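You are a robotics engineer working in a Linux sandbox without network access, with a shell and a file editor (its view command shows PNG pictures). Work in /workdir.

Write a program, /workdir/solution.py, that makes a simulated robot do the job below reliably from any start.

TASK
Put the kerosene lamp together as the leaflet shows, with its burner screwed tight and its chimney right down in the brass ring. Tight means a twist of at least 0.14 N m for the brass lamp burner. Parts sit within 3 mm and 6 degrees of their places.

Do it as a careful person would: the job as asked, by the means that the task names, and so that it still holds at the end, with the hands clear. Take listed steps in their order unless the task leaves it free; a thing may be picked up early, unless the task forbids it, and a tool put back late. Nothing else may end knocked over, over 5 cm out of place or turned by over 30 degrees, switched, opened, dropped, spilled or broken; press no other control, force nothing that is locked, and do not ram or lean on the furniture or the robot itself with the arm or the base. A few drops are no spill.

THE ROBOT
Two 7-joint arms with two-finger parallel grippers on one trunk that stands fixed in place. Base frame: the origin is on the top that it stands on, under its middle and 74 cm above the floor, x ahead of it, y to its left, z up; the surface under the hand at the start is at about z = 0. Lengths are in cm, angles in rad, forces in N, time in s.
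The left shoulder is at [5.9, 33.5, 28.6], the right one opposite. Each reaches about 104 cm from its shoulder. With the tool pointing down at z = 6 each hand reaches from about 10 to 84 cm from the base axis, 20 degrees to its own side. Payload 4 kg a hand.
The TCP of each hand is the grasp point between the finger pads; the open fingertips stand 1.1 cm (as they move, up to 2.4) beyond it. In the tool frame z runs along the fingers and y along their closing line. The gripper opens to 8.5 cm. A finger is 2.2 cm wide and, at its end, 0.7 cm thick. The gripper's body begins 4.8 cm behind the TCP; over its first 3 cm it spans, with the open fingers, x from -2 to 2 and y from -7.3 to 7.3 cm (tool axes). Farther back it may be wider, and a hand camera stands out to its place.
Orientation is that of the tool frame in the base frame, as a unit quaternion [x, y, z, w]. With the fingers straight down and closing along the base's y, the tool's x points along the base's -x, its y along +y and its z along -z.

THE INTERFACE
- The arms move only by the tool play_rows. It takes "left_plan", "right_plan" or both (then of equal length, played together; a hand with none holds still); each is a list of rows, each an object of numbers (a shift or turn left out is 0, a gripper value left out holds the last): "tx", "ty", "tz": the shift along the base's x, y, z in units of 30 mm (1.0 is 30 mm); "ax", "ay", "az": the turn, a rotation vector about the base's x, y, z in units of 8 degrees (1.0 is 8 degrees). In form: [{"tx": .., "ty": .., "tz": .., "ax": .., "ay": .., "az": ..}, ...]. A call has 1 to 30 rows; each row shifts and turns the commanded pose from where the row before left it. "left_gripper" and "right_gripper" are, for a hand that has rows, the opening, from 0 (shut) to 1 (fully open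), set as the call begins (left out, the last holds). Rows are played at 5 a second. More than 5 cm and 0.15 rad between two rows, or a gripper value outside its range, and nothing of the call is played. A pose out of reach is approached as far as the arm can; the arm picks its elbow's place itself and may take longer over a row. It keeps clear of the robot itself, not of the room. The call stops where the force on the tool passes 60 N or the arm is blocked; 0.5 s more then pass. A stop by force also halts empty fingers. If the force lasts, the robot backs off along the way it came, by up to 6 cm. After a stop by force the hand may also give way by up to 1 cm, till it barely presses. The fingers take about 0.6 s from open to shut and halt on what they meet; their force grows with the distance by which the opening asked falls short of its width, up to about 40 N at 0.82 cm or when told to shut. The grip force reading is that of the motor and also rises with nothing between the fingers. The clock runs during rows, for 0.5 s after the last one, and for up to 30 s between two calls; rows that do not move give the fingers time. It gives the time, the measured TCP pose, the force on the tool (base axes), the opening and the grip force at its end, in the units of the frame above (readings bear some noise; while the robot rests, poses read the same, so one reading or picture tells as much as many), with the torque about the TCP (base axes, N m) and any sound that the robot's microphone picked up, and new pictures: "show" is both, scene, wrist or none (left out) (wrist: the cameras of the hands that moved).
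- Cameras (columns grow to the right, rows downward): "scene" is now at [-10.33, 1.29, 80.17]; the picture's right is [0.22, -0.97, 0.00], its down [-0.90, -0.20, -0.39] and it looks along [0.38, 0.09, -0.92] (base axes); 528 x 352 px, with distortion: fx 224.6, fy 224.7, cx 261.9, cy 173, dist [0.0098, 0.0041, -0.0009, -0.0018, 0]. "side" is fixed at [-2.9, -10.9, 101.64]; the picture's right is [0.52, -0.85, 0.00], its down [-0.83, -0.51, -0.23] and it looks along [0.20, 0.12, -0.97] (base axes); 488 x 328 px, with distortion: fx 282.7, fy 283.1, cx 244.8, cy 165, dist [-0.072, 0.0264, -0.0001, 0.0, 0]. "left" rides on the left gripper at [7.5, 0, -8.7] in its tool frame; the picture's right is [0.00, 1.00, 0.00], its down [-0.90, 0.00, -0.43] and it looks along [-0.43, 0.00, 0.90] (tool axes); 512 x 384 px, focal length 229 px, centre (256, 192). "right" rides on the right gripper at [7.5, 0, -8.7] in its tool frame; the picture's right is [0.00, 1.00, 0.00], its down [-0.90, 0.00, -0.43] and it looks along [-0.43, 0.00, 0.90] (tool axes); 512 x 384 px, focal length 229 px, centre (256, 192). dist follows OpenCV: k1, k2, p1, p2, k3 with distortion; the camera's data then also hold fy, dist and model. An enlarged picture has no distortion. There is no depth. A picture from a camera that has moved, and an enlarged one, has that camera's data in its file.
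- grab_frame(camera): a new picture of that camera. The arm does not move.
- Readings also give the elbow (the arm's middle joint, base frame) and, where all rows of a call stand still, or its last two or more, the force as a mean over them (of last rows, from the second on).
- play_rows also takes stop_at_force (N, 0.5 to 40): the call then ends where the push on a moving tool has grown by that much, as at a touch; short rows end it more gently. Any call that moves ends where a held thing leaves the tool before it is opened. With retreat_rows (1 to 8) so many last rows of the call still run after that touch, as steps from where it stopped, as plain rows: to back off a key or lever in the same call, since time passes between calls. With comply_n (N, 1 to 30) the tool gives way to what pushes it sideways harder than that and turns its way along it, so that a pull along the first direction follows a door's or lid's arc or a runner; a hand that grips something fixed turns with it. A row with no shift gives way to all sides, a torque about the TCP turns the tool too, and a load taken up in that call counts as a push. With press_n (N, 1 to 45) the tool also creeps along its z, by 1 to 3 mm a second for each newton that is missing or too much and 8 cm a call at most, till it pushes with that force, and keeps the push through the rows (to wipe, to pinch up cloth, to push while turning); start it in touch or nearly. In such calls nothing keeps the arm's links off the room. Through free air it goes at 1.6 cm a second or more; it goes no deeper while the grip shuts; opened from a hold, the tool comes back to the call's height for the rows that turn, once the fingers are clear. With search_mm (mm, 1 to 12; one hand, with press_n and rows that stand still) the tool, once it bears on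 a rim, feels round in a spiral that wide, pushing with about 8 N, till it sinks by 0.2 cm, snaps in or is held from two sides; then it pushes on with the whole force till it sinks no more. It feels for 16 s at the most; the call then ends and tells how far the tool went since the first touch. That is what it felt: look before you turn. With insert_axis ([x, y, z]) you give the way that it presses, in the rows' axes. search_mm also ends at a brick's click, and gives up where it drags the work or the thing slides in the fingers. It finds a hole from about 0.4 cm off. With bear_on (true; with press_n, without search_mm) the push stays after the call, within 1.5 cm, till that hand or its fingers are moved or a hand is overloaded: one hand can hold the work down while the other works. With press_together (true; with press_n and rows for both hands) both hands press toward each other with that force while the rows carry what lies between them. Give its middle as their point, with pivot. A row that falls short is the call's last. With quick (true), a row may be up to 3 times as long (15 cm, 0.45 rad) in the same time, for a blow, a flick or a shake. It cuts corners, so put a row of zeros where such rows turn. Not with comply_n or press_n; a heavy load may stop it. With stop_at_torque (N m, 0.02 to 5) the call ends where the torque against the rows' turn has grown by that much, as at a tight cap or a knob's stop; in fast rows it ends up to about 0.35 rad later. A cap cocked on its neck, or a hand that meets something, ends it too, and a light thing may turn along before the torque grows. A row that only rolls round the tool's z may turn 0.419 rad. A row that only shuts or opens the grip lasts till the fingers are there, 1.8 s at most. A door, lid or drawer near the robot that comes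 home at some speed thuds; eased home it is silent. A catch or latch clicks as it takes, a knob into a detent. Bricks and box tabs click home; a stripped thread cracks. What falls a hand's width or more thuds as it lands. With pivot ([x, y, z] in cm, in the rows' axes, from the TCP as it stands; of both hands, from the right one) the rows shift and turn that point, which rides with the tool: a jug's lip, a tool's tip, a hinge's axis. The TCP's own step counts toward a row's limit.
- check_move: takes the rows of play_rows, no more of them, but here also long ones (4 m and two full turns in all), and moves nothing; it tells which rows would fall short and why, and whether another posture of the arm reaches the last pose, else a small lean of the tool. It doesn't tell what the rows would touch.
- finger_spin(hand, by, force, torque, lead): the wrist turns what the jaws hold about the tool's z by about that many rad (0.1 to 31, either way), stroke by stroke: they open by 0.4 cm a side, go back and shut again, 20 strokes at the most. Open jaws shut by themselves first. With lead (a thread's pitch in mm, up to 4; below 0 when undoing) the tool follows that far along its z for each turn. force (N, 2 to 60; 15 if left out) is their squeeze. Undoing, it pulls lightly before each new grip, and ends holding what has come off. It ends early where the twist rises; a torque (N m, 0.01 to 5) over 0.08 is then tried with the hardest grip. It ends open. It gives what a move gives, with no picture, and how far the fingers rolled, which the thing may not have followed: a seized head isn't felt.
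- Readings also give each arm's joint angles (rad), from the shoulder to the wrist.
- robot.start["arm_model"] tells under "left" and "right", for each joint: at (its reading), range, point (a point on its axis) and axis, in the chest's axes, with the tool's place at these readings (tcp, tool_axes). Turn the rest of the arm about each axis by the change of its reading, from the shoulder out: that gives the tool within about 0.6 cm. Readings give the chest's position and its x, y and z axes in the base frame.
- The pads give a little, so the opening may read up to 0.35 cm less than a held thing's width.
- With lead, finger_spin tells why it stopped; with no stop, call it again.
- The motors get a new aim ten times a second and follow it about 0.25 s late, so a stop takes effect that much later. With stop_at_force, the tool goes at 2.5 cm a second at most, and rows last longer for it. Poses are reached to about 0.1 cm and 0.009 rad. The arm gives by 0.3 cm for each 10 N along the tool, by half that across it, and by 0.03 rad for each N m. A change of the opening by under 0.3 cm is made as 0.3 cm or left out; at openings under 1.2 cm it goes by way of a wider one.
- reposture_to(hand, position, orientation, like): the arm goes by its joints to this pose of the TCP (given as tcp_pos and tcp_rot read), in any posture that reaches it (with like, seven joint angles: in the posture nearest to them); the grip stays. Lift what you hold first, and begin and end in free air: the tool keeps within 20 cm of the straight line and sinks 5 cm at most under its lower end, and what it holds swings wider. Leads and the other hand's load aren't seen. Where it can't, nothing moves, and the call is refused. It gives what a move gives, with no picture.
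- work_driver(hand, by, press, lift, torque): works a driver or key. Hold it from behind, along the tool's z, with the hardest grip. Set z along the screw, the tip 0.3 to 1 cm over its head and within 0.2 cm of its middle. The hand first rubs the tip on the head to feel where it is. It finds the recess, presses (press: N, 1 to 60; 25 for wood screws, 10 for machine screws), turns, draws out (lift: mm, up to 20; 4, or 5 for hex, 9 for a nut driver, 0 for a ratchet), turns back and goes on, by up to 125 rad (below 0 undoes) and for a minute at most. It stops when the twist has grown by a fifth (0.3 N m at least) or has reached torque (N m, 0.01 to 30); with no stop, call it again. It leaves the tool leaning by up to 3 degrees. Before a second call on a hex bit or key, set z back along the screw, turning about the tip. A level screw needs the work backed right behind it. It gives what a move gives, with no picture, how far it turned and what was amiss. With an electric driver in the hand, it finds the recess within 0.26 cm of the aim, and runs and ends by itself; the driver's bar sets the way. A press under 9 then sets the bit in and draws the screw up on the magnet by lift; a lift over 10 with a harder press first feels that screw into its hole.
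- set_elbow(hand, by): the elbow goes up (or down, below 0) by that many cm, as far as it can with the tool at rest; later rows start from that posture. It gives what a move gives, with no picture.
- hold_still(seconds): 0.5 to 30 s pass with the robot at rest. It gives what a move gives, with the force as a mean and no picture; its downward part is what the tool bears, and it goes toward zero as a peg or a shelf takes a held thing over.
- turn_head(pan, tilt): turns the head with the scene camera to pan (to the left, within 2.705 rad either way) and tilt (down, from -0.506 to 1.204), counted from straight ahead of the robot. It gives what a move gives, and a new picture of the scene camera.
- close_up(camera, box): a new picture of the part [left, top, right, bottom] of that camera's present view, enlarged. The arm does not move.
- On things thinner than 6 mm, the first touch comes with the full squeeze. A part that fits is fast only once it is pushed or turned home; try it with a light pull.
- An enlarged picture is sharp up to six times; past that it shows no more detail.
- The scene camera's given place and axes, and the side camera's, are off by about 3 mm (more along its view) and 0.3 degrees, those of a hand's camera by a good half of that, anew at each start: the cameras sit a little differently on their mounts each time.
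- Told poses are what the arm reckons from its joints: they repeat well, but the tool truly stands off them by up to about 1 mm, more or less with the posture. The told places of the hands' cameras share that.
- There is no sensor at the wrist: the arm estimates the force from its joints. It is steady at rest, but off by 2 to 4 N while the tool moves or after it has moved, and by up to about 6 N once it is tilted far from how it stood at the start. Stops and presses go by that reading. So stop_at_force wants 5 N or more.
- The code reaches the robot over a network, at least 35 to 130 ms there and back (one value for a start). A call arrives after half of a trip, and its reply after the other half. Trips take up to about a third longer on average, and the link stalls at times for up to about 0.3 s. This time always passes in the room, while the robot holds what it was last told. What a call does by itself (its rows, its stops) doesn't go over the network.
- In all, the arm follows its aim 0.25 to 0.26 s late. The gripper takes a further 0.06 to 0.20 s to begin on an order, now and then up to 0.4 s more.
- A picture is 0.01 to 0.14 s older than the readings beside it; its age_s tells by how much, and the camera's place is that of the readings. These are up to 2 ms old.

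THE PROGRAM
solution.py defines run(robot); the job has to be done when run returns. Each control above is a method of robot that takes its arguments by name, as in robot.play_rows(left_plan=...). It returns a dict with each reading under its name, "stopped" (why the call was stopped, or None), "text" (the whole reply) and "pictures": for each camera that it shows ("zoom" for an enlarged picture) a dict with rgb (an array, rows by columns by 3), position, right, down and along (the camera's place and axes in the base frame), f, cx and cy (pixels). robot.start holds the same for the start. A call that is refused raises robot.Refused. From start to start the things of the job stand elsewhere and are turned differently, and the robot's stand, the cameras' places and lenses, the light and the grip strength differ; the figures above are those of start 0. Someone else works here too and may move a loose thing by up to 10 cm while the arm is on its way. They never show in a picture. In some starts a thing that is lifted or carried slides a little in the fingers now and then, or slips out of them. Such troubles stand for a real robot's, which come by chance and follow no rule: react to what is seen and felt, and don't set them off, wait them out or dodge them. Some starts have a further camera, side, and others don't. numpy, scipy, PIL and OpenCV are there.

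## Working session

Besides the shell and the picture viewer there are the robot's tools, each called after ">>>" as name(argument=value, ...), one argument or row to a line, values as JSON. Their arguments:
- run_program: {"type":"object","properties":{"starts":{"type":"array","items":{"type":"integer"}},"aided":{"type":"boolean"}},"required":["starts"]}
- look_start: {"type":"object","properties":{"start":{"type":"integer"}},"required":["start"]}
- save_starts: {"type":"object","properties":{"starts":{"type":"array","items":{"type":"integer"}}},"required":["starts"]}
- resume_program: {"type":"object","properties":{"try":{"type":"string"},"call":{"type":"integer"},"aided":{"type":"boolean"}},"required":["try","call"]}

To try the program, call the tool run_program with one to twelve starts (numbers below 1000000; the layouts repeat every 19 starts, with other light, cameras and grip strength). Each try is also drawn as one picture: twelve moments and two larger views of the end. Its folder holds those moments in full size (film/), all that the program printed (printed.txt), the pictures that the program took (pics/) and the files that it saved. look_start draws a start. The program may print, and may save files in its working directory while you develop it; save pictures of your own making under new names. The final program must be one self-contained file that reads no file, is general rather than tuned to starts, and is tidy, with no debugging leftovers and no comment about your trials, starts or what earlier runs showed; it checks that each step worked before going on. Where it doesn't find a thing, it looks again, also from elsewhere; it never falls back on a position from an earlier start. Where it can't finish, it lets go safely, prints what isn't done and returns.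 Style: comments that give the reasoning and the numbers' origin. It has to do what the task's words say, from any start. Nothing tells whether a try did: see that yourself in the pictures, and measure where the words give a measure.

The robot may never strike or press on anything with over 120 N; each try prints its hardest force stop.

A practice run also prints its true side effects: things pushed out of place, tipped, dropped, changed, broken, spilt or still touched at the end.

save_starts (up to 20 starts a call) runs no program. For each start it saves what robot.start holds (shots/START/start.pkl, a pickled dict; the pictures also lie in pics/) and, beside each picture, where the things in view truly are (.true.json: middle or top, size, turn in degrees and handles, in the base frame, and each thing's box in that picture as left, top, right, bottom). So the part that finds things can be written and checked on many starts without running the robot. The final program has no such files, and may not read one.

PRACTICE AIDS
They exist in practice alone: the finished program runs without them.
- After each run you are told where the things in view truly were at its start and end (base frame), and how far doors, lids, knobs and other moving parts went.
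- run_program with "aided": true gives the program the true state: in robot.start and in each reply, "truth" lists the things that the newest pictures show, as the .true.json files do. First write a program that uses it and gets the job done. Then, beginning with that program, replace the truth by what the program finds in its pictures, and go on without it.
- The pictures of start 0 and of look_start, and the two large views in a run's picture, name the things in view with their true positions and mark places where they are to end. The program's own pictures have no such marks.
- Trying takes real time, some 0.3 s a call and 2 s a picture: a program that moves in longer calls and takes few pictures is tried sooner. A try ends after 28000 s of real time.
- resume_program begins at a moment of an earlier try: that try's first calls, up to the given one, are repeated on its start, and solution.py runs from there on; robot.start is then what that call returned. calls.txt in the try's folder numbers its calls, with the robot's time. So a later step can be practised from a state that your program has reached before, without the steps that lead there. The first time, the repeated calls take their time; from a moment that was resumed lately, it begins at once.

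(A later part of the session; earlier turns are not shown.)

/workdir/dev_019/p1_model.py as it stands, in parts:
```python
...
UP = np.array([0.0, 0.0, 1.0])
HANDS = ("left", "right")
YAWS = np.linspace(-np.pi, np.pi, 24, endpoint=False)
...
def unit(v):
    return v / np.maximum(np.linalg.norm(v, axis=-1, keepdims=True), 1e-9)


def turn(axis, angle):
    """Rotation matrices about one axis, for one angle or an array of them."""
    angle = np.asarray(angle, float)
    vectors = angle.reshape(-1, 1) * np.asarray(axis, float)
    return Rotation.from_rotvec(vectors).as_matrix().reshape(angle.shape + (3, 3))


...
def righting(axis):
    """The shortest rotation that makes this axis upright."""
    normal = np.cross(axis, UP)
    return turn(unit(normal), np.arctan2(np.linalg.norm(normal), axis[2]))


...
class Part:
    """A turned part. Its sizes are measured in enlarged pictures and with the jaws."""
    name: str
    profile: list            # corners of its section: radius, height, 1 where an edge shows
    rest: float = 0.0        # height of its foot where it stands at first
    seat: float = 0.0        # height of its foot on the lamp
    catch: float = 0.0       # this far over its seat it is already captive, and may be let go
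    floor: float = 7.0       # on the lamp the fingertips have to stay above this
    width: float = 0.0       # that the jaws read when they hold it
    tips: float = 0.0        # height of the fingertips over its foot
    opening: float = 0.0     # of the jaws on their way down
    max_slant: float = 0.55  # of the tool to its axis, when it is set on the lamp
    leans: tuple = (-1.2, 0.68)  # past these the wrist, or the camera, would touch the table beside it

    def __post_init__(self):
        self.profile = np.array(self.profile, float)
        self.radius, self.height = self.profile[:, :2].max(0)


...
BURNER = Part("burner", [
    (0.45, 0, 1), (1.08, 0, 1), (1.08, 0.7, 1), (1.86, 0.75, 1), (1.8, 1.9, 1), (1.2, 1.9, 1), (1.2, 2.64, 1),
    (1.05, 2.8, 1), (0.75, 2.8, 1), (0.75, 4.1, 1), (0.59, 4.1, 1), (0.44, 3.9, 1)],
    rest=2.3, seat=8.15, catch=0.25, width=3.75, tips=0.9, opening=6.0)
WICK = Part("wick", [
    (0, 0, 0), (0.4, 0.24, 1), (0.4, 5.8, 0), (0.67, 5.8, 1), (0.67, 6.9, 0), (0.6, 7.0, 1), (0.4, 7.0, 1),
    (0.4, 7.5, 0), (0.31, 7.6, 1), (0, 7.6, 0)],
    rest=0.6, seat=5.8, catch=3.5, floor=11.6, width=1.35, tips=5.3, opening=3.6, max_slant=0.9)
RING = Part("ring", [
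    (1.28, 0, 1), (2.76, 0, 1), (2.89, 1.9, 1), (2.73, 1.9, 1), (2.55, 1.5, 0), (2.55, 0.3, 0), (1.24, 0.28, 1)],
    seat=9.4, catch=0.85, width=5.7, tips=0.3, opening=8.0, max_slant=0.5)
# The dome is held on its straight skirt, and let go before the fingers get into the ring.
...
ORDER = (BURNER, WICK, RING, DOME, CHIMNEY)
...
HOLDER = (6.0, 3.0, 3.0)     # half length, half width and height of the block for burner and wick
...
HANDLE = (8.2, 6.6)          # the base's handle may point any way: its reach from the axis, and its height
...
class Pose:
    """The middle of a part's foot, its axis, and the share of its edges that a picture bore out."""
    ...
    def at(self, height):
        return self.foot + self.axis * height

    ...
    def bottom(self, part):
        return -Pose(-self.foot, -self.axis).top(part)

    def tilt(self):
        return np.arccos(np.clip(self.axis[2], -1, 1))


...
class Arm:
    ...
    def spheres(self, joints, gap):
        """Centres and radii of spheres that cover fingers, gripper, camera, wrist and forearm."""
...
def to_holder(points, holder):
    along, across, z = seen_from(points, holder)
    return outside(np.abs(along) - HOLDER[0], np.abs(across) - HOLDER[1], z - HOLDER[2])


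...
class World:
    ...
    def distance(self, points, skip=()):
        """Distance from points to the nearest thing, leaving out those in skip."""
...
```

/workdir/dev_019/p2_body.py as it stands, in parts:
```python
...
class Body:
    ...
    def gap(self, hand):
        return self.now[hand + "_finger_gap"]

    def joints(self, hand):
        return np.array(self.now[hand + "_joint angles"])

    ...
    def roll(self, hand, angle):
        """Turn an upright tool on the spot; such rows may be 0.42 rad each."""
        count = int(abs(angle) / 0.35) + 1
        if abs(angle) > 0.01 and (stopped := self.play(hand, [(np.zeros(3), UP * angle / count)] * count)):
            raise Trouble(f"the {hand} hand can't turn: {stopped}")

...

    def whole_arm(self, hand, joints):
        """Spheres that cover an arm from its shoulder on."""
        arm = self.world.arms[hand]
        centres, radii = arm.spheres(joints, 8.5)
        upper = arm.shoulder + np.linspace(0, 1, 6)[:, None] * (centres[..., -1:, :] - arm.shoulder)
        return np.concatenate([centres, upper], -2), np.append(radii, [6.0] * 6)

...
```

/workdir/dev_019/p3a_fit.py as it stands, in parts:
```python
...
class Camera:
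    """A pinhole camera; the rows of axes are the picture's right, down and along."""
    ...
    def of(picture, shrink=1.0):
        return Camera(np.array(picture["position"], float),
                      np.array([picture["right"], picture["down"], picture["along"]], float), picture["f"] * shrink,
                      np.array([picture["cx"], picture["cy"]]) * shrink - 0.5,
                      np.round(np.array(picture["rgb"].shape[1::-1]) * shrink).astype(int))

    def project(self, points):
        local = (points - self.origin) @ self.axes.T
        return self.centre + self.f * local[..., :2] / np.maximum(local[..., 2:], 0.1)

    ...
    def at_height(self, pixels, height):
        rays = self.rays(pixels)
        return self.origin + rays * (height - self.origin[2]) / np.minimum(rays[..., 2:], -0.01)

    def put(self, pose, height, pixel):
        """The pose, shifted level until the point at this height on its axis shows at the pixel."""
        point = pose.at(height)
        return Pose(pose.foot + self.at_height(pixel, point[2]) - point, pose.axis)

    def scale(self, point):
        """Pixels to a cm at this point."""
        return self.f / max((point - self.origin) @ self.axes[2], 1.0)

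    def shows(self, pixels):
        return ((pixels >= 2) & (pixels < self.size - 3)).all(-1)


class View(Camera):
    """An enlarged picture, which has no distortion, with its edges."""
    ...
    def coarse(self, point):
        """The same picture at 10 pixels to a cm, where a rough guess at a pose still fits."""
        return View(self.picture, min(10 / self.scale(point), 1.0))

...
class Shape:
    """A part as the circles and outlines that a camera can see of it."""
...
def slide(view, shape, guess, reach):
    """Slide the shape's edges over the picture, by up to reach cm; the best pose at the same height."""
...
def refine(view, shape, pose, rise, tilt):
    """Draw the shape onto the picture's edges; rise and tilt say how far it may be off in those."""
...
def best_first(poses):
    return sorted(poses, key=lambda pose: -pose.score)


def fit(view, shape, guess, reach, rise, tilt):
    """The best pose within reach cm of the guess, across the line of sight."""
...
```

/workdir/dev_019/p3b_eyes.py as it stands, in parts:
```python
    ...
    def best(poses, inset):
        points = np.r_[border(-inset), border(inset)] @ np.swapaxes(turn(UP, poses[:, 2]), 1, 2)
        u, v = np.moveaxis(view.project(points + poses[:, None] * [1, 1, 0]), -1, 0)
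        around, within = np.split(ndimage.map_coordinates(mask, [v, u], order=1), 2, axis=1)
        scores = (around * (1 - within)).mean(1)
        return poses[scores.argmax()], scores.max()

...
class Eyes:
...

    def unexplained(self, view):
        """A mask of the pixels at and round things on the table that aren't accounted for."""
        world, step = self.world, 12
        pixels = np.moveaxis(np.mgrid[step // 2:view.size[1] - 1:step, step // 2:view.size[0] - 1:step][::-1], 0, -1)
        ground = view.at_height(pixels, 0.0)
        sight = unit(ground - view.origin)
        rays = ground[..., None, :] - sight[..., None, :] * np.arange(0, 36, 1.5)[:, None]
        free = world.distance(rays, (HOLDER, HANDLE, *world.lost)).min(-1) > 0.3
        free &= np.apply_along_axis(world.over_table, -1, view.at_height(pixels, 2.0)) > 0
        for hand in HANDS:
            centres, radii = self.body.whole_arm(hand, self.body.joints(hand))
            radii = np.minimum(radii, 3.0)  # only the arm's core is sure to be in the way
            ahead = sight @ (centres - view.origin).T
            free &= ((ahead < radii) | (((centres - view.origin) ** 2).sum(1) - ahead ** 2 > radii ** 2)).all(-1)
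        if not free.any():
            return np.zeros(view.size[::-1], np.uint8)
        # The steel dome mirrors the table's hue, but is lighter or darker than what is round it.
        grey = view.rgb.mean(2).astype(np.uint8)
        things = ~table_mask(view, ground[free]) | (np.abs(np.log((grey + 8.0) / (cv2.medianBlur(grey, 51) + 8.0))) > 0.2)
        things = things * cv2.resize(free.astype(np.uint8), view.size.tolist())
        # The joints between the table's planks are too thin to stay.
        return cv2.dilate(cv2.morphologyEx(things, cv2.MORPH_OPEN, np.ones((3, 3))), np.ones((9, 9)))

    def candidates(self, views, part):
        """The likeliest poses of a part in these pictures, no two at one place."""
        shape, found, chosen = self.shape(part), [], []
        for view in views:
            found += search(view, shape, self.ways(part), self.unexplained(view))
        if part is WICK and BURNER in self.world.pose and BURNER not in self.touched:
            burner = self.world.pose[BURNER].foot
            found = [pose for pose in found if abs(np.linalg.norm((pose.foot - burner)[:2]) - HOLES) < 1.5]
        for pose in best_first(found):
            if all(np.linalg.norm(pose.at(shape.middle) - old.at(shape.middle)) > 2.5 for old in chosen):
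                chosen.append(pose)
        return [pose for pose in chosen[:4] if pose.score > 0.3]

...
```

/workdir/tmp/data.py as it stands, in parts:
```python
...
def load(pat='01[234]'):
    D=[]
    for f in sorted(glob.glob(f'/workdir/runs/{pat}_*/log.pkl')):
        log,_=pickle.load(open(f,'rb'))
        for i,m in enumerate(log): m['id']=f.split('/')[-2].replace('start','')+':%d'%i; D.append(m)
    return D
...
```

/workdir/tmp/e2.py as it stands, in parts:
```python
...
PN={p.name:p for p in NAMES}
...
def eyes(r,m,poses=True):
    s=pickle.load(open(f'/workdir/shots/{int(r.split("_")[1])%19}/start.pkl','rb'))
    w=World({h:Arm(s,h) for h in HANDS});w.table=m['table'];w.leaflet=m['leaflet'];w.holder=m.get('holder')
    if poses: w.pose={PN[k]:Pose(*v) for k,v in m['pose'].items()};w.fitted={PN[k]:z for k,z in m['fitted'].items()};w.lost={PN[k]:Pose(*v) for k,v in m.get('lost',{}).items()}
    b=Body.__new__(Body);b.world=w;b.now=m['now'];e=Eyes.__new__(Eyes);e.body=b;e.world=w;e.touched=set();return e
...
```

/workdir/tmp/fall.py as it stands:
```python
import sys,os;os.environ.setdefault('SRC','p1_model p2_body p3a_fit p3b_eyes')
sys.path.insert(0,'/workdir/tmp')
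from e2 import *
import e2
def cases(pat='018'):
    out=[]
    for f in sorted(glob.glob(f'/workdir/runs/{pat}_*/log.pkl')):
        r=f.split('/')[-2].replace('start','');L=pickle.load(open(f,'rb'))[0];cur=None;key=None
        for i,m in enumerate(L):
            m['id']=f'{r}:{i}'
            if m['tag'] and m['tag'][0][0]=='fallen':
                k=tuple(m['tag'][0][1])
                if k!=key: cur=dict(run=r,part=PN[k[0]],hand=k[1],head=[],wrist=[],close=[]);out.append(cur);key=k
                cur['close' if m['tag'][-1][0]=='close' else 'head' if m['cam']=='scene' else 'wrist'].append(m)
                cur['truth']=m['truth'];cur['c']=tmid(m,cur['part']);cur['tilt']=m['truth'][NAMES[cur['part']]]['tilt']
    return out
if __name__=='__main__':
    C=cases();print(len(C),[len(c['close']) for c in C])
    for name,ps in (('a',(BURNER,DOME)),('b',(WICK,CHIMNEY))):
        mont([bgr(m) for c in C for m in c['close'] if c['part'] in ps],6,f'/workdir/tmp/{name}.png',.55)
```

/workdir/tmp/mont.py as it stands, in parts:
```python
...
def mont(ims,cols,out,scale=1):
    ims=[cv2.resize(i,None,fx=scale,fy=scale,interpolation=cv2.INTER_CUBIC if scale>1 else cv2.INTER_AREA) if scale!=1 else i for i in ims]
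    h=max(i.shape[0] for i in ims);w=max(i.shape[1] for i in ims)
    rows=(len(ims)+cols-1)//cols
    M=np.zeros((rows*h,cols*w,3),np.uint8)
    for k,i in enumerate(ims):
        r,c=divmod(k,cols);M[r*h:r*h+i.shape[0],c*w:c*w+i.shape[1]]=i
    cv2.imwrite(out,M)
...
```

```bash
cd /workdir/dev; python - <<'EOF'
import re
s=open('p1_model.py').read()
s=s.replace('''    rest: float = 0.0        # height of its foot where it stands at first
''','''    hues: tuple = ("pale",)  # the colours that it shows
    rest: float = 0.0        # height of its foot where it stands at first
''')
s=s.replace("    rest=2.3, seat=8.15,","    hues=(\"brass\",), rest=2.3, seat=8.15,")
s=s.replace("    rest=0.6, seat=5.8,","    hues=(\"pale\", \"brass\"), rest=0.6, seat=5.8,")
s=s.replace("    seat=9.4, catch=0.85,","    hues=(\"brass\",), seat=9.4, catch=0.85,")
open('p1_model.py','w').write(s)

s=open('p3a_fit.py').read()
s+='''

# ---------------------------------------------------------------- parts that lie any way

# Mean hues, as log(red / green) and log(green / blue); cameras and light shift them by under 0.08.
HUES = {"table": (-0.25, -0.21), "pale": (-0.04, 0.0), "wood": (0.26, 0.34), "green": (-0.45, 0.3),
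        "brass": (0.25, 0.8)}


def centroid(mask):
    moments = cv2.moments(mask.astype(np.uint8), True)
    return np.array([moments["m10"], moments["m01"]]) / max(moments["m00"], 1)


def overlap(a, b):
    return np.count_nonzero(a & b) / max(np.count_nonzero(a | b), 1)


def patches(view, part, free):
    """Masks of the patches, among the free pixels, that have a part's colours and about its size."""
    smooth = cv2.GaussianBlur(view.rgb, (0, 0), 0.8) + 8
    hue, grey = -np.diff(np.log(smooth), axis=2), smooth.mean(2)
    names = np.array(list(HUES))[np.linalg.norm(hue[..., None, :] - list(HUES.values()), axis=-1).argmin(-1)]
    # Deep shadows and the fingers have no colour either, but they are dark.
    coloured = np.isin(names, part.hues) & ((names != "pale") | (grey > 0.6 * np.median(grey)))
    coloured = ndimage.binary_closing(ndimage.binary_opening(coloured, np.ones((3, 3))), iterations=2)
    labels, count = ndimage.label(ndimage.binary_fill_holes(coloured & free))
    for patch in (labels == label for label in range(1, count + 1)):
        area = patch.sum() / view.scale(view.at_height(centroid(patch), 1.5)) ** 2
        # If the colour goes on beyond much of its rim, it is only the fringe of something known.
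        if (0.5 < area / part.radius / max(part.height, 2 * part.radius) < 3
                and coloured[ndimage.binary_dilation(patch) & ~patch].mean() < 0.25):
            yield patch


def silhouette(view, part, pose):
    r, z, _ = part.profile.T
    circle = np.c_[np.cos(YAWS), np.sin(YAWS), 0 * YAWS] @ righting(pose.axis)
    pixels = view.project(pose.at(z[:, None, None]) + r[:, None, None] * circle)
    mask = np.zeros(view.size[::-1], np.uint8)
    for band in np.round(8 * np.concatenate([pixels[:-1], pixels[1:]], axis=1)).astype(np.int32):
        cv2.fillConvexPoly(mask, cv2.convexHull(band), 1, shift=3)
    return mask.view(bool)


def lay(view, part, patch, floors):
    """The eight distinct poses, resting at one of these heights, that cover a patch best."""
    middle, poses, chosen = centroid(patch), [], []
    for i in range(600):  # a sunflower's spiral spreads the directions evenly, 8 degrees apart
        axis = (turn(UP, 2.39996 * i) @ turn([0, 1, 0], np.arccos(1 - (i + 0.5) / 300)))[:, 2]
        for floor in floors:
            pose = view.put(Pose(UP * (floor - Pose(0 * UP, axis).bottom(part)), axis), part.height / 2, middle)
            pose = view.put(pose, part.height / 2, 2 * middle - centroid(silhouette(view, part, pose)))
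            poses.append(replace(pose, score=overlap(silhouette(view, part, pose), patch)))
    for pose in best_first(poses):
        if len(chosen) < 8 and all(pose.axis @ old.axis < 0.95 or abs(pose.foot - old.foot)[2] > 2 for old in chosen):
            chosen.append(pose)
    return chosen
'''
open('p3a_fit.py','w').write(s)

s=open('p2_body.py').read()
s=s.replace('''    def whole_arm(self, hand, joints):
        """Spheres that cover an arm from its shoulder on."""
        arm = self.world.arms[hand]
        centres, radii = arm.spheres(joints, 8.5)''','''    def whole_arm(self, hand, joints):
        """Spheres that cover an arm from its shoulder on."""
        arm = self.world.arms[hand]
        centres, radii = arm.spheres(joints, self.gap(hand))''')
open('p2_body.py','w').write(s)

s=open('p3b_eyes.py').read()
a=s.index('    def unexplained(self, view):');b=s.index('    def candidates(self')
s=s[:a]+'''    def free(self, view, part):
        """A mask of the pixels that show the table, or something on it that may be this part."""
        world, step = self.world, 8
        pixels = np.moveaxis(np.mgrid[step // 2:view.size[1] - 1:step, step // 2:view.size[0] - 1:step][::-1], 0, -1)
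        ground = view.at_height(pixels, 0.0)
        sight = unit(ground - view.origin)
        rays = ground[..., None, :] - sight[..., None, :] * np.arange(0, 36, 1.5)[:, None]
        free = world.distance(rays, (part, HOLDER, HANDLE, *world.lost)).min(-1) > 0.2
        free &= np.apply_along_axis(world.over_table, -1, view.at_height(pixels, 2.0)) > 0
        for hand in HANDS:
            centres, radii = self.body.whole_arm(hand, self.body.joints(hand))
            radii = np.minimum(radii, 3.0)  # only the arm's core is sure to be in the way
            ahead = sight @ (centres - view.origin).T
            free &= ((ahead < radii) | (((centres - view.origin) ** 2).sum(1) - ahead ** 2 > radii ** 2)).all(-1)
        return cv2.resize(free.astype(np.uint8), view.size.tolist()) > 0

'''+s[b:]
open('p3b_eyes.py','w').write(s)
EOF
cd ../tmp; cat > sil2.py <<'EOF'
from fall import *
def hyps(e,view,part,where):
    cv=view.coarse(where);P=list(patches(cv,part,e.free(cv,part)));sh=Shape(part);px=cv.project(where)
    patch=min(P,key=lambda p:np.linalg.norm(centroid(p)-px),default=None)
    near=e.world.holder is not None and to_holder(where*[1,1,0],e.world.holder)<2
    G=[(view.put(Pose(UP*z,UP),part.height/2,view.project(where)),2.0,'U') for z in {0,part.rest*near}]
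    if patch is not None: G+=[(g,.4,'L') for g in lay(cv,part,patch,[0,2.8] if near else [0])]
    R=[]
    for g,reach,k in G:
        if k=='L': r=refine(view,sh,refine(cv,sh,g,.2,.15),.2,.1);r2=fit(view,sh,refine(cv,sh,slide(cv,sh,g,.5),.2,.15),.2,.15,.1);L=[(k,r),('F',r2)]
        else: L=[(k,fit(view,sh,g,reach,.2,.05))]
        for k,r in L: R.append(dict(k=k,edge=r.score,iou=0 if patch is None else overlap(silhouette(cv,part,r),patch),iou0=g.score,dz=r.bottom(part)-g.bottom(part),foot=r.foot,axis=r.axis,tilt=np.degrees(r.tilt()),tilt0=np.degrees(g.tilt()),bottom=r.bottom(part)))
    return R
def crop(m,where,half):
    p=dict(m['pic']);c=Camera.of(p);px=c.project(where);h=half*c.scale(where);
    if not c.shows(px): return None
    x0,y0=np.maximum(px-(h*1.33,h),0).astype(int);x1,y1=(px+(h*1.33,h)).astype(int);k=2
    p['rgb']=cv2.resize(p['rgb'][y0:y1,x0:x1],None,fx=k,fy=k,interpolation=cv2.INTER_CUBIC);p['f']*=k;p['cx']=(p['cx']-x0)*k;p['cy']=(p['cy']-y0)*k;return View(p)
if __name__=='__main__':
    out=[];half=int(sys.argv[1])
    for ci,c in enumerate(cases()):
        if ci%2!=half: continue
        part=c['part']
        for kind in('close','head','wrist'):
            ms=c[kind]
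            if kind!='close':
                ms=sorted([m for m in ms if Camera.of(m['pic']).shows(Camera.of(m['pic']).project(c['c']))],key=lambda m:np.abs(Camera.of(m['pic']).project(c['c'])/Camera.of(m['pic']).size-.5).max())[:1]
            for m in ms:
                e=eyes(c['run'],m);v=View(m['pic']) if kind=='close' else crop(m,c['c'],part.radius+.3*part.height+2.3);t0=time.time()
                out.append(dict(id=m['id'],kind=kind,part=part.name,c=c['c'],tilt=c['tilt'],R=hyps(e,v,part,c['c']),pic=v.picture,t=time.time()-t0))
    pickle.dump(out,open(f'sil2_{half}.pkl','wb'))
EOF
(OMP_NUM_THREADS=1 python sil2.py 0 & OMP_NUM_THREADS=1 python sil2.py 1; wait)
cat > sil3.py <<'EOF'
from fall import *
O=[x for h in(0,1) for x in pickle.load(open(f'sil2_{h}.pkl','rb'))]
def good(o,r): return abs(r['tilt']-o['tilt'])<10 and np.linalg.norm(r['foot']+r['axis']*PN[o['part']].height/2-o['c'])<(1.0 if o['kind']=='close' else 1.6)+.6*(o['part']=='chimney')
def merit(r): return max((r['edge']+r['iou'])/2,r['edge']*(r['tilt']<8))-.1*abs(r['dz'])
if __name__=='__main__':
  print(np.mean([o['t'] for o in O]))
  for kinds in('ULF','UL','UF'):
    print(kinds,{k:sum(good(o,max([r for r in o['R'] if r['k'] in kinds],key=merit)) for o in O if o['kind']==k) for k in('close','head','wrist')},{k:sum(o['kind']==k for o in O) for k in('close','head','wrist')})
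  f=lambda r:'%s e%.2f i%.2f>%.2f dz%+.1f t%3.0f>%3.0f'%(r['k'],r['edge'],r['iou0'],r['iou'],r['dz'],r['tilt0'],r['tilt'])
  for o in sorted(O,key=lambda o:(o['part'],o['kind'])):
    R=sorted(o['R'],key=lambda r:-merit(r));g=[r for r in R if good(o,r)]
    if not good(o,R[0]): print(o['id'],o['kind'],o['part'],o['tilt'],'BAD %.2f'%merit(R[0]),f(R[0]),R[0]['foot']+R[0]['axis']*PN[o['part']].height/2-o['c'],'|',f(g[0]) if g else None)
  for p in PN:
    for k in('close','head','wrist'): print(p,k,np.sort([merit(max(o['R'],key=merit)) for o in O if o['part']==p and o['kind']==k and good(o,max(o['R'],key=merit))]))
EOF
python sil3.py
```

```text
0.5008644883650063
ULF {'close': np.int64(62), 'head': np.int64(25), 'wrist': np.int64(19)} {'close': 70, 'head': 36, 'wrist': 31}
UL {'close': np.int64(62), 'head': np.int64(24), 'wrist': np.int64(18)} {'close': 70, 'head': 36, 'wrist': 31}
UF {'close': np.int64(62), 'head': np.int64(25), 'wrist': np.int64(18)} {'close': 70, 'head': 36, 'wrist': 31}
018_21:42 close burner 0 BAD 0.16 U e0.16 i0.00>0.00 dz+0.0 t  0>  1 [ 0.02 -0.13 -2.33] | U e0.16 i0.00>0.00 dz-0.0 t  0>  1
018_34:31 close burner 24 BAD 0.71 L e0.57 i0.97>0.98 dz+0.6 t158>156 [ 0.18 -0.55 -1.98] | None
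018_34:32 close burner 24 BAD 0.65 F e0.40 i0.98>0.95 dz+0.3 t158>167 [ 0.26 -0.35 -2.36] | None
018_33:63 head burner 116 BAD 0.07 U e0.07 i0.00>0.00 dz-0.0 t  0>  0 [ 1.91 -1.98  0.55] | None
018_34:20 head burner 24 BAD 0.72 F e0.53 i0.92>0.93 dz+0.1 t 21> 23 [ 1.    1.05 -2.39] | None
018_21:39 wrist burner 0 BAD 0.27 U e0.27 i0.00>0.00 dz-0.0 t  0>  1 [-0.38 -0.01 -2.34] | U e0.22 i0.00>0.00 dz-0.0 t  0>  2
018_34:26 wrist burner 24 BAD 0.18 U e0.18 i0.00>0.00 dz+0.0 t  0>  1 [ 0.3   0.9  -2.73] | None
018_37:66 wrist burner 116 BAD 0.17 U e0.17 i0.00>0.00 dz-0.0 t  0>  1 [-0.15 -0.09  0.55] | None
018_27:20 head chimney 101 BAD 0.21 U e0.21 i0.00>0.00 dz-0.1 t  0>  1 [-3.92  1.76  3.81] | None
018_32:37 head chimney 34 BAD 0.64 F e0.51 i0.78>0.78 dz+0.1 t154>156 [0.55 1.24 0.19] | F e0.33 i0.80>0.73 dz+0.1 t 26> 28
018_19:57 wrist chimney 101 BAD 0.16 U e0.16 i0.00>0.00 dz+0.0 t  0>  1 [4.96 4.73 3.83] | None
018_28:57 wrist chimney 101 BAD 0.19 U e0.19 i0.00>0.00 dz-0.0 t  0>  1 [ 3.23 -1.91  3.82] | None
018_32:41 wrist chimney 34 BAD 0.24 U e0.25 i0.00>0.00 dz-0.1 t  0>  1 [-1.17 -1.33 -0.14] | None
018_20:18 head dome 99 BAD 0.51 L e0.24 i0.80>0.80 dz-0.0 t 26> 27 [0.03 0.64 0.54] | None
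018_33:39 wrist dome 99 BAD 0.40 L e0.23 i0.50>0.57 dz-0.0 t 51> 38 [ 0.22 -0.32  0.64] | F e0.26 i0.48>0.42 dz+0.0 t101>100
018_21:26 close ring 28 BAD 0.49 L e0.16 i0.80>0.83 dz+0.1 t117>126 [  4.65   0.25 -13.62] | None
018_21:27 close ring 28 BAD 0.40 U e0.26 i0.00>0.56 dz-0.1 t  0>  2 [  4.63   0.01 -15.64] | None
018_21:19 head ring 28 BAD 0.61 U e0.43 i0.00>0.78 dz+0.0 t  0>  1 [  4.74  -0.04 -15.58] | None
018_21:23 wrist ring 28 BAD 0.09 U e0.09 i0.00>0.00 dz-0.0 t  0>  1 [-16.6   14.46 -15.65] | None
018_33:28 close wick 52 BAD 0.60 F e0.40 i0.81>0.81 dz+0.0 t156>154 [-0.16 -0.55 -1.62] | None
018_33:29 close wick 52 BAD 0.60 F e0.44 i0.77>0.77 dz+0.0 t159>158 [-0.01 -0.65 -1.55] | None
018_37:41 close wick 87 BAD 0.67 F e0.63 i0.80>0.78 dz-0.3 t111>114 [ 0.24 -0.52  0.95] | F e0.63 i0.80>0.84 dz+0.7 t 77> 87
018_27:49 head wick 87 BAD 0.17 U e0.17 i0.00>0.00 dz-0.0 t  0>  1 [-0.2  -2.12  0.8 ] | None
018_33:16 head wick 52 BAD 0.59 L e0.52 i0.63>0.67 dz-0.0 t162>161 [-2.1  -2.96  1.26] | L e0.29 i0.65>0.45 dz+0.2 t 56> 59
018_20:33 head wick 87 BAD 0.73 F e0.71 i0.76>0.81 dz+0.3 t 98> 92 [-1.23 -0.05  3.22] | F e0.61 i0.77>0.77 dz+0.1 t 98> 96
018_28:23 head wick 87 BAD 0.55 F e0.44 i0.66>0.68 dz-0.1 t150>154 [-1.23  0.16  2.84] | L e0.24 i0.57>0.48 dz-0.0 t 94> 95
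018_37:34 head wick 87 BAD 0.60 F e0.48 i0.70>0.74 dz+0.1 t122>121 [-0.46  0.61  1.71] | F e0.52 i0.68>0.73 dz+0.2 t 94> 87
018_27:55 wrist wick 87 BAD 0.59 F e0.50 i0.72>0.73 dz+0.2 t112>103 [-1.64  2.39 -2.  ] | F e0.51 i0.70>0.68 dz-0.3 t 89> 95
018_33:25 wrist wick 52 BAD 0.67 L e0.55 i0.73>0.79 dz-0.0 t144>146 [-0.57 -0.76 -1.91] | F e0.40 i0.72>0.72 dz-0.1 t 48> 46
018_19:39 wrist wick 87 BAD 0.28 U e0.28 i0.00>0.00 dz-0.0 t  0>  2 [ 2.23 -4.08  3.18] | None
018_37:38 wrist wick 87 BAD 0.63 F e0.52 i0.72>0.75 dz-0.0 t174>178 [ 1.89 -2.92  3.17] | F e0.50 i0.69>0.72 dz+0.1 t 97> 96
base close []
base head []
base wrist []
burner close [0.15 0.55 0.57 0.58 0.58 0.58 0.58 0.59 0.59 0.64 0.64 0.68 0.74]
burner head [0.2  0.5  0.51 0.53 0.55 0.58]
burner wrist [0.51 0.62 0.66]
wick close [0.7  0.71 0.72 0.72 0.73 0.73 0.74 0.74 0.75 0.75 0.77 0.8  0.82]
wick head [0.66 0.69 0.75]
wick wrist [0.67 0.72]
ring close [0.87 0.87 0.89 0.89 0.89 0.9  0.9  0.9  0.91 0.91 0.91 0.92]
ring head [0.67 0.73 0.73 0.75 0.8  0.81]
ring wrist [0.58 0.62 0.66 0.72 0.78]
dome close [0.53 0.57 0.58 0.6  0.61 0.64 0.65 0.65 0.65 0.74]
dome head [0.58 0.7  0.7  0.71]
dome wrist [0.48 0.58 0.63 0.67]
chimney close [0.43 0.64 0.68 0.68 0.69 0.71 0.72 0.72 0.72 0.72 0.74 0.75 0.8  0.83]
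chimney head [0.6  0.65 0.7  0.74 0.79 0.79]
chimney wrist [0.49 0.55 0.63 0.69 0.73]
```

```bash
cd /workdir/tmp; cat > q.py <<'EOF'
from fall import *
for c in cases():
    m=c['close'][0] if c['close'] else c['head'][0];t=m['truth'].get('wooden parts holder')
    if c['part'] in(BURNER,WICK): print(c['run'],c['part'].name,c['tilt'],c['c'],m['holder'],t and (t['centre'],t['yaw']),to_holder(c['c']*[1,1,0],m['holder']) if m['holder'] is not None else None)
C={m['id']:m for c in cases() for k in('close','head','wrist') for m in c[k]}
mont([bgr(C[i]) for i in('018_34:31','018_34:32','018_33:28','018_33:29','018_37:41','018_21:26')],3,'a.png',.8)
EOF
python q.py
```

```text
018_19 wick 87 [21.7 23.5  0.6] [22.55 32.95 -1.83] ([22.3, 33.0, 1.5], -98.0) 3.3542596415274275
018_19 burner 116 [27.  29.9  1.5] [22.55 32.95 -1.83] ([22.2, 33.0, 1.5], -98.0) 2.0845213408316177
018_20 wick 87 [19.4 16.6  0.6] [18.31 24.6  -1.63] ([18.3, 24.5, 1.5], -96.0) 1.923201566439242
018_21 burner 0 [27.3 40.6  4.4] [28.98 38.03 -1.22] ([28.3, 37.8, 1.5], -71.0) -2.295246621218606
018_24 burner 116 [29.7 29.9  1.5] [23.71 27.17 -1.89] ([23.2, 27.1, 1.5], -108.0) 1.8402900008483192
018_24 wick 87 [18.5 19.4  0.6] [23.3  27.18 -1.89] ([23.2, 27.1, 1.5], -108.0) 2.8842940311557097
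018_26 burner 43 [24.4 42.8  2.2] [36.64 43.28 -1.68] ([36.5, 43.1, 1.5], -97.0) 9.122861007470695
018_27 burner 116 [-3.9 21.3  1.5] [11.01 12.74 -1.76] ([10.4, 13.1, 1.5], -102.0) 13.25528467744746
018_27 wick 87 [9.3 9.5 3.6] [10.17 13.05 -1.76] ([10.4, 13.1, 1.5], -102.0) -2.3447975043017033
018_28 wick 87 [32.5 30.8  0.6] [27.89 28.31 -1.23] ([27.8, 28.3, 1.5], -70.0) 2.177075673049078
018_32 wick 87 [26.6 27.   3.6] [26.77 25.09 -2.14] ([26.7, 25.1, 1.5], -122.0) -1.8191310668150056
018_33 wick 52 [28.6 43.3  5.2] [28.38 43.68 -1.76] ([28.6, 43.6, 1.5], -105.0) -2.708415409118154
018_33 burner 116 [23.4 64.3  1.5] [28.38 43.68 -1.76] ([28.6, 43.6, 1.5], -105.0) 14.507458254324005
018_34 burner 24 [22.2 25.6  4.8] [22.86 23.04 -1.36] ([22.8, 22.7, 1.5], -79.0) -2.8920989541581394
018_37 wick 87 [19.8  8.8  0.6] [12.97 18.48 -1.66] ([12.9, 18.5, 1.5], -93.0) 5.556678898631699
018_37 burner 116 [25.4 21.5  1.5] [12.97 18.48 -1.66] ([12.7, 18.5, 1.5], -91.0) 9.115888119990226
```

View /workdir/tmp/a.png

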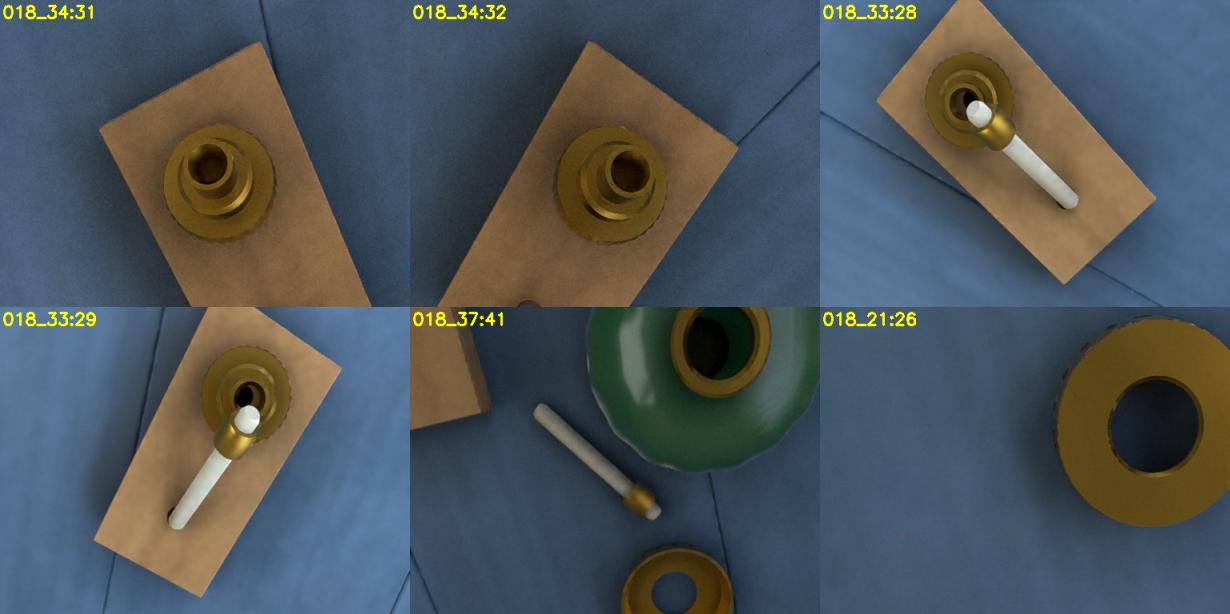

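```bash
cd /workdir/dev; python - <<'EOF'
s=open('p3a_fit.py').read()
a=s.index('def lay(view')
s=s[:a]+'''def unrest(part, pose):
    """0 for a pose in which a part lies still by itself, on a face of its hull; up to 1 for others."""
    corners = part.profile[:, :2]
    hull = cv2.convexHull(np.r_[corners, corners * [-1, 1]].astype(np.float32))[:, 0]
    dr, dz = (np.roll(hull, -1, axis=0) - hull).T
    tilts = np.abs(np.arctan2(dz, dr))[np.hypot(dr, dz) > max(1.0, 0.2 * part.height)]
    return min(np.abs(tilts - pose.tilt()).min() / 0.25, 1.0)


def merit(view, part, patch, pose):
    """The pose, scored by both its edges and how it covers the patch."""
    score = (pose.score + overlap(silhouette(view, part, pose), patch)) / 2
    # One picture hardly tells a tilt toward the camera, but on the table few tilts are likely.
    return replace(pose, score=score - 0.08 * unrest(part, pose) * (pose.bottom(part) < 1.5))


def lay(view, part, patch, floors):
    """The eight likeliest ways for a part that shows as this patch to rest at one of these heights."""
    shape, middle, poses, chosen = Shape(part), centroid(patch), [], []
    for i in range(600):  # a sunflower's spiral spreads the directions evenly, 8 degrees apart
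        axis = (turn(UP, 2.39996 * i) @ turn([0, 1, 0], np.arccos(1 - (i + 0.5) / 300)))[:, 2]
        for floor in floors:
            pose = view.put(Pose(UP * (floor - Pose(0 * UP, axis).bottom(part)), axis), part.height / 2, middle)
            pose = view.put(pose, part.height / 2, 2 * middle - centroid(silhouette(view, part, pose)))
            poses.append(merit(view, part, patch, pose))
    for pose in best_first(merit(view, part, patch, slide(view, shape, pose, 0.4)) for pose in best_first(poses)[:200]):
        if len(chosen) < 8 and all(pose.axis @ old.axis < 0.97 or abs(pose.foot - old.foot)[2] > 2 for old in chosen):
            chosen.append(pose)
    return chosen
'''
open('p3a_fit.py','w').write(s)
EOF
cd ../tmp; python - <<'EOF'
from fall import *
for p in ORDER: print(p.name,[int(np.degrees(t)) for t in np.radians(np.arange(0,181)) if unrest(p,Pose(0*UP,np.array([np.sin(t),0,np.cos(t)])))<.036])
EOF
sed -i "s/bottom=r.bottom(part)))/bottom=r.bottom(part),un=unrest(part,r)))/" sil2.py
sed -i "s/^def merit(r).*/def merit(r): return max((r['edge']+r['iou'])\/2-.08*r['un']*(r['bottom']<1.5),r['edge']*(r['tilt']<8))-.1*abs(r['dz'])/" sil3.py
(OMP_NUM_THREADS=1 python sil2.py 0 & OMP_NUM_THREADS=1 python sil2.py 1; wait); python sil3.py | grep -v "018_21"
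```

```text
burner [0, 44, 93, 115, 116, 180]
wick [87]
ring [0, 86, 180]
dome [0, 90, 180]
chimney [0, 79, 101, 180]
0.7275526227742216
ULF {'close': np.int64(63), 'head': np.int64(28), 'wrist': np.int64(20)} {'close': 70, 'head': 36, 'wrist': 31}
UL {'close': np.int64(64), 'head': np.int64(28), 'wrist': np.int64(20)} {'close': 70, 'head': 36, 'wrist': 31}
UF {'close': np.int64(63), 'head': np.int64(28), 'wrist': np.int64(20)} {'close': 70, 'head': 36, 'wrist': 31}
018_33:63 head burner 116 BAD 0.07 U e0.07 i0.00>0.00 dz-0.0 t  0>  0 [ 1.91 -1.98  0.55] | None
018_34:26 wrist burner 24 BAD 0.18 U e0.18 i0.00>0.00 dz+0.0 t  0>  1 [ 0.3   0.9  -2.73] | None
018_37:66 wrist burner 116 BAD 0.17 U e0.17 i0.00>0.00 dz-0.0 t  0>  1 [-0.15 -0.09  0.55] | None
018_27:29 close chimney 101 BAD 0.64 F e0.61 i0.51>0.77 dz-0.4 t 79> 77 [-0.07 -0.11  0.37] | F e0.42 i0.69>0.87 dz-0.1 t 97> 95
018_32:42 close chimney 34 BAD 0.39 U e0.27 i0.00>0.54 dz-0.1 t  0>  1 [-0.04 -0.17 -0.14] | None
018_27:20 head chimney 101 BAD 0.21 U e0.21 i0.00>0.00 dz-0.1 t  0>  1 [-3.92  1.76  3.81] | None
018_32:37 head chimney 34 BAD 0.59 F e0.59 i0.57>0.75 dz+0.0 t160>160 [0.39 1.27 0.17] | F e0.58 i0.51>0.63 dz+0.0 t 32> 33
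018_19:57 wrist chimney 101 BAD 0.16 U e0.16 i0.00>0.00 dz+0.0 t  0>  1 [4.96 4.73 3.83] | None
018_28:57 wrist chimney 101 BAD 0.19 U e0.19 i0.00>0.00 dz-0.0 t  0>  1 [ 3.23 -1.91  3.82] | None
018_33:56 wrist chimney 101 BAD 0.42 F e0.40 i0.49>0.61 dz-0.0 t142>141 [3.76 7.81 3.49] | None
018_32:41 wrist chimney 34 BAD 0.24 U e0.25 i0.00>0.00 dz-0.1 t  0>  1 [-1.17 -1.33 -0.14] | None
018_27:71 wrist dome 99 BAD 0.51 L e0.34 i0.52>0.71 dz+0.1 t 88> 89 [0.06 0.23 0.12] | F e0.34 i0.52>0.71 dz+0.1 t 88> 89
018_33:28 close wick 52 BAD 0.58 L e0.40 i0.62>0.77 dz-0.1 t156>159 [ 0.11 -0.32  1.19] | None
018_33:29 close wick 52 BAD 0.54 F e0.42 i0.58>0.70 dz-0.2 t136>138 [-0.14 -0.4   0.47] | F e0.37 i0.50>0.59 dz+0.2 t 39> 43
018_27:49 head wick 87 BAD 0.17 U e0.17 i0.00>0.00 dz-0.0 t  0>  1 [-0.2  -2.12  0.8 ] | None
018_33:16 head wick 52 BAD 0.53 L e0.53 i0.56>0.54 dz-0.0 t162>160 [-2.28 -3.36  1.24] | None
018_20:33 head wick 87 BAD 0.74 F e0.71 i0.74>0.80 dz-0.1 t 88> 91 [-1.06  0.05  2.78] | L e0.69 i0.70>0.77 dz-0.0 t 88> 89
018_28:23 head wick 87 BAD 0.44 L e0.44 i0.53>0.67 dz-0.3 t114>121 [-0.31  1.09  1.29] | L e0.24 i0.45>0.47 dz-0.0 t 87> 88
018_33:25 wrist wick 52 BAD 0.66 L e0.57 i0.65>0.78 dz-0.2 t144>147 [ 0.58 -1.29  0.76] | L e0.40 i0.61>0.72 dz-0.1 t 48> 46
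018_19:39 wrist wick 87 BAD 0.28 U e0.28 i0.00>0.00 dz-0.0 t  0>  2 [ 2.23 -4.08  3.18] | None
base close []
base head []
base wrist []
burner close [0.15 0.54 0.56 0.57 0.57 0.57 0.57 0.58 0.59 0.63 0.65 0.74 0.75 0.78 0.79]
burner head [0.2  0.48 0.51 0.52 0.54 0.58 0.73]
burner wrist [0.51 0.62 0.65]
wick close [0.7  0.7  0.7  0.71 0.71 0.73 0.73 0.73 0.74 0.74 0.77 0.79 0.8  0.82]
wick head [0.57 0.65 0.7  0.75]
wick wrist [0.55 0.65 0.69 0.72]
ring close [0.87 0.87 0.89 0.89 0.89 0.9  0.9  0.9  0.91 0.91 0.91 0.92]
ring head [0.65 0.72 0.74 0.75 0.8  0.81]
ring wrist [0.58 0.61 0.65 0.72 0.78]
dome close [0.53 0.54 0.58 0.58 0.58 0.58 0.59 0.6  0.65 0.68]
dome head [0.54 0.58 0.61 0.66 0.7 ]
dome wrist [0.35 0.48 0.54 0.67]
chimney close [0.66 0.68 0.69 0.71 0.71 0.72 0.72 0.72 0.74 0.75 0.8  0.83]
chimney head [0.64 0.68 0.7  0.73 0.74 0.78]
chimney wrist [0.55 0.6  0.63 0.69]
```

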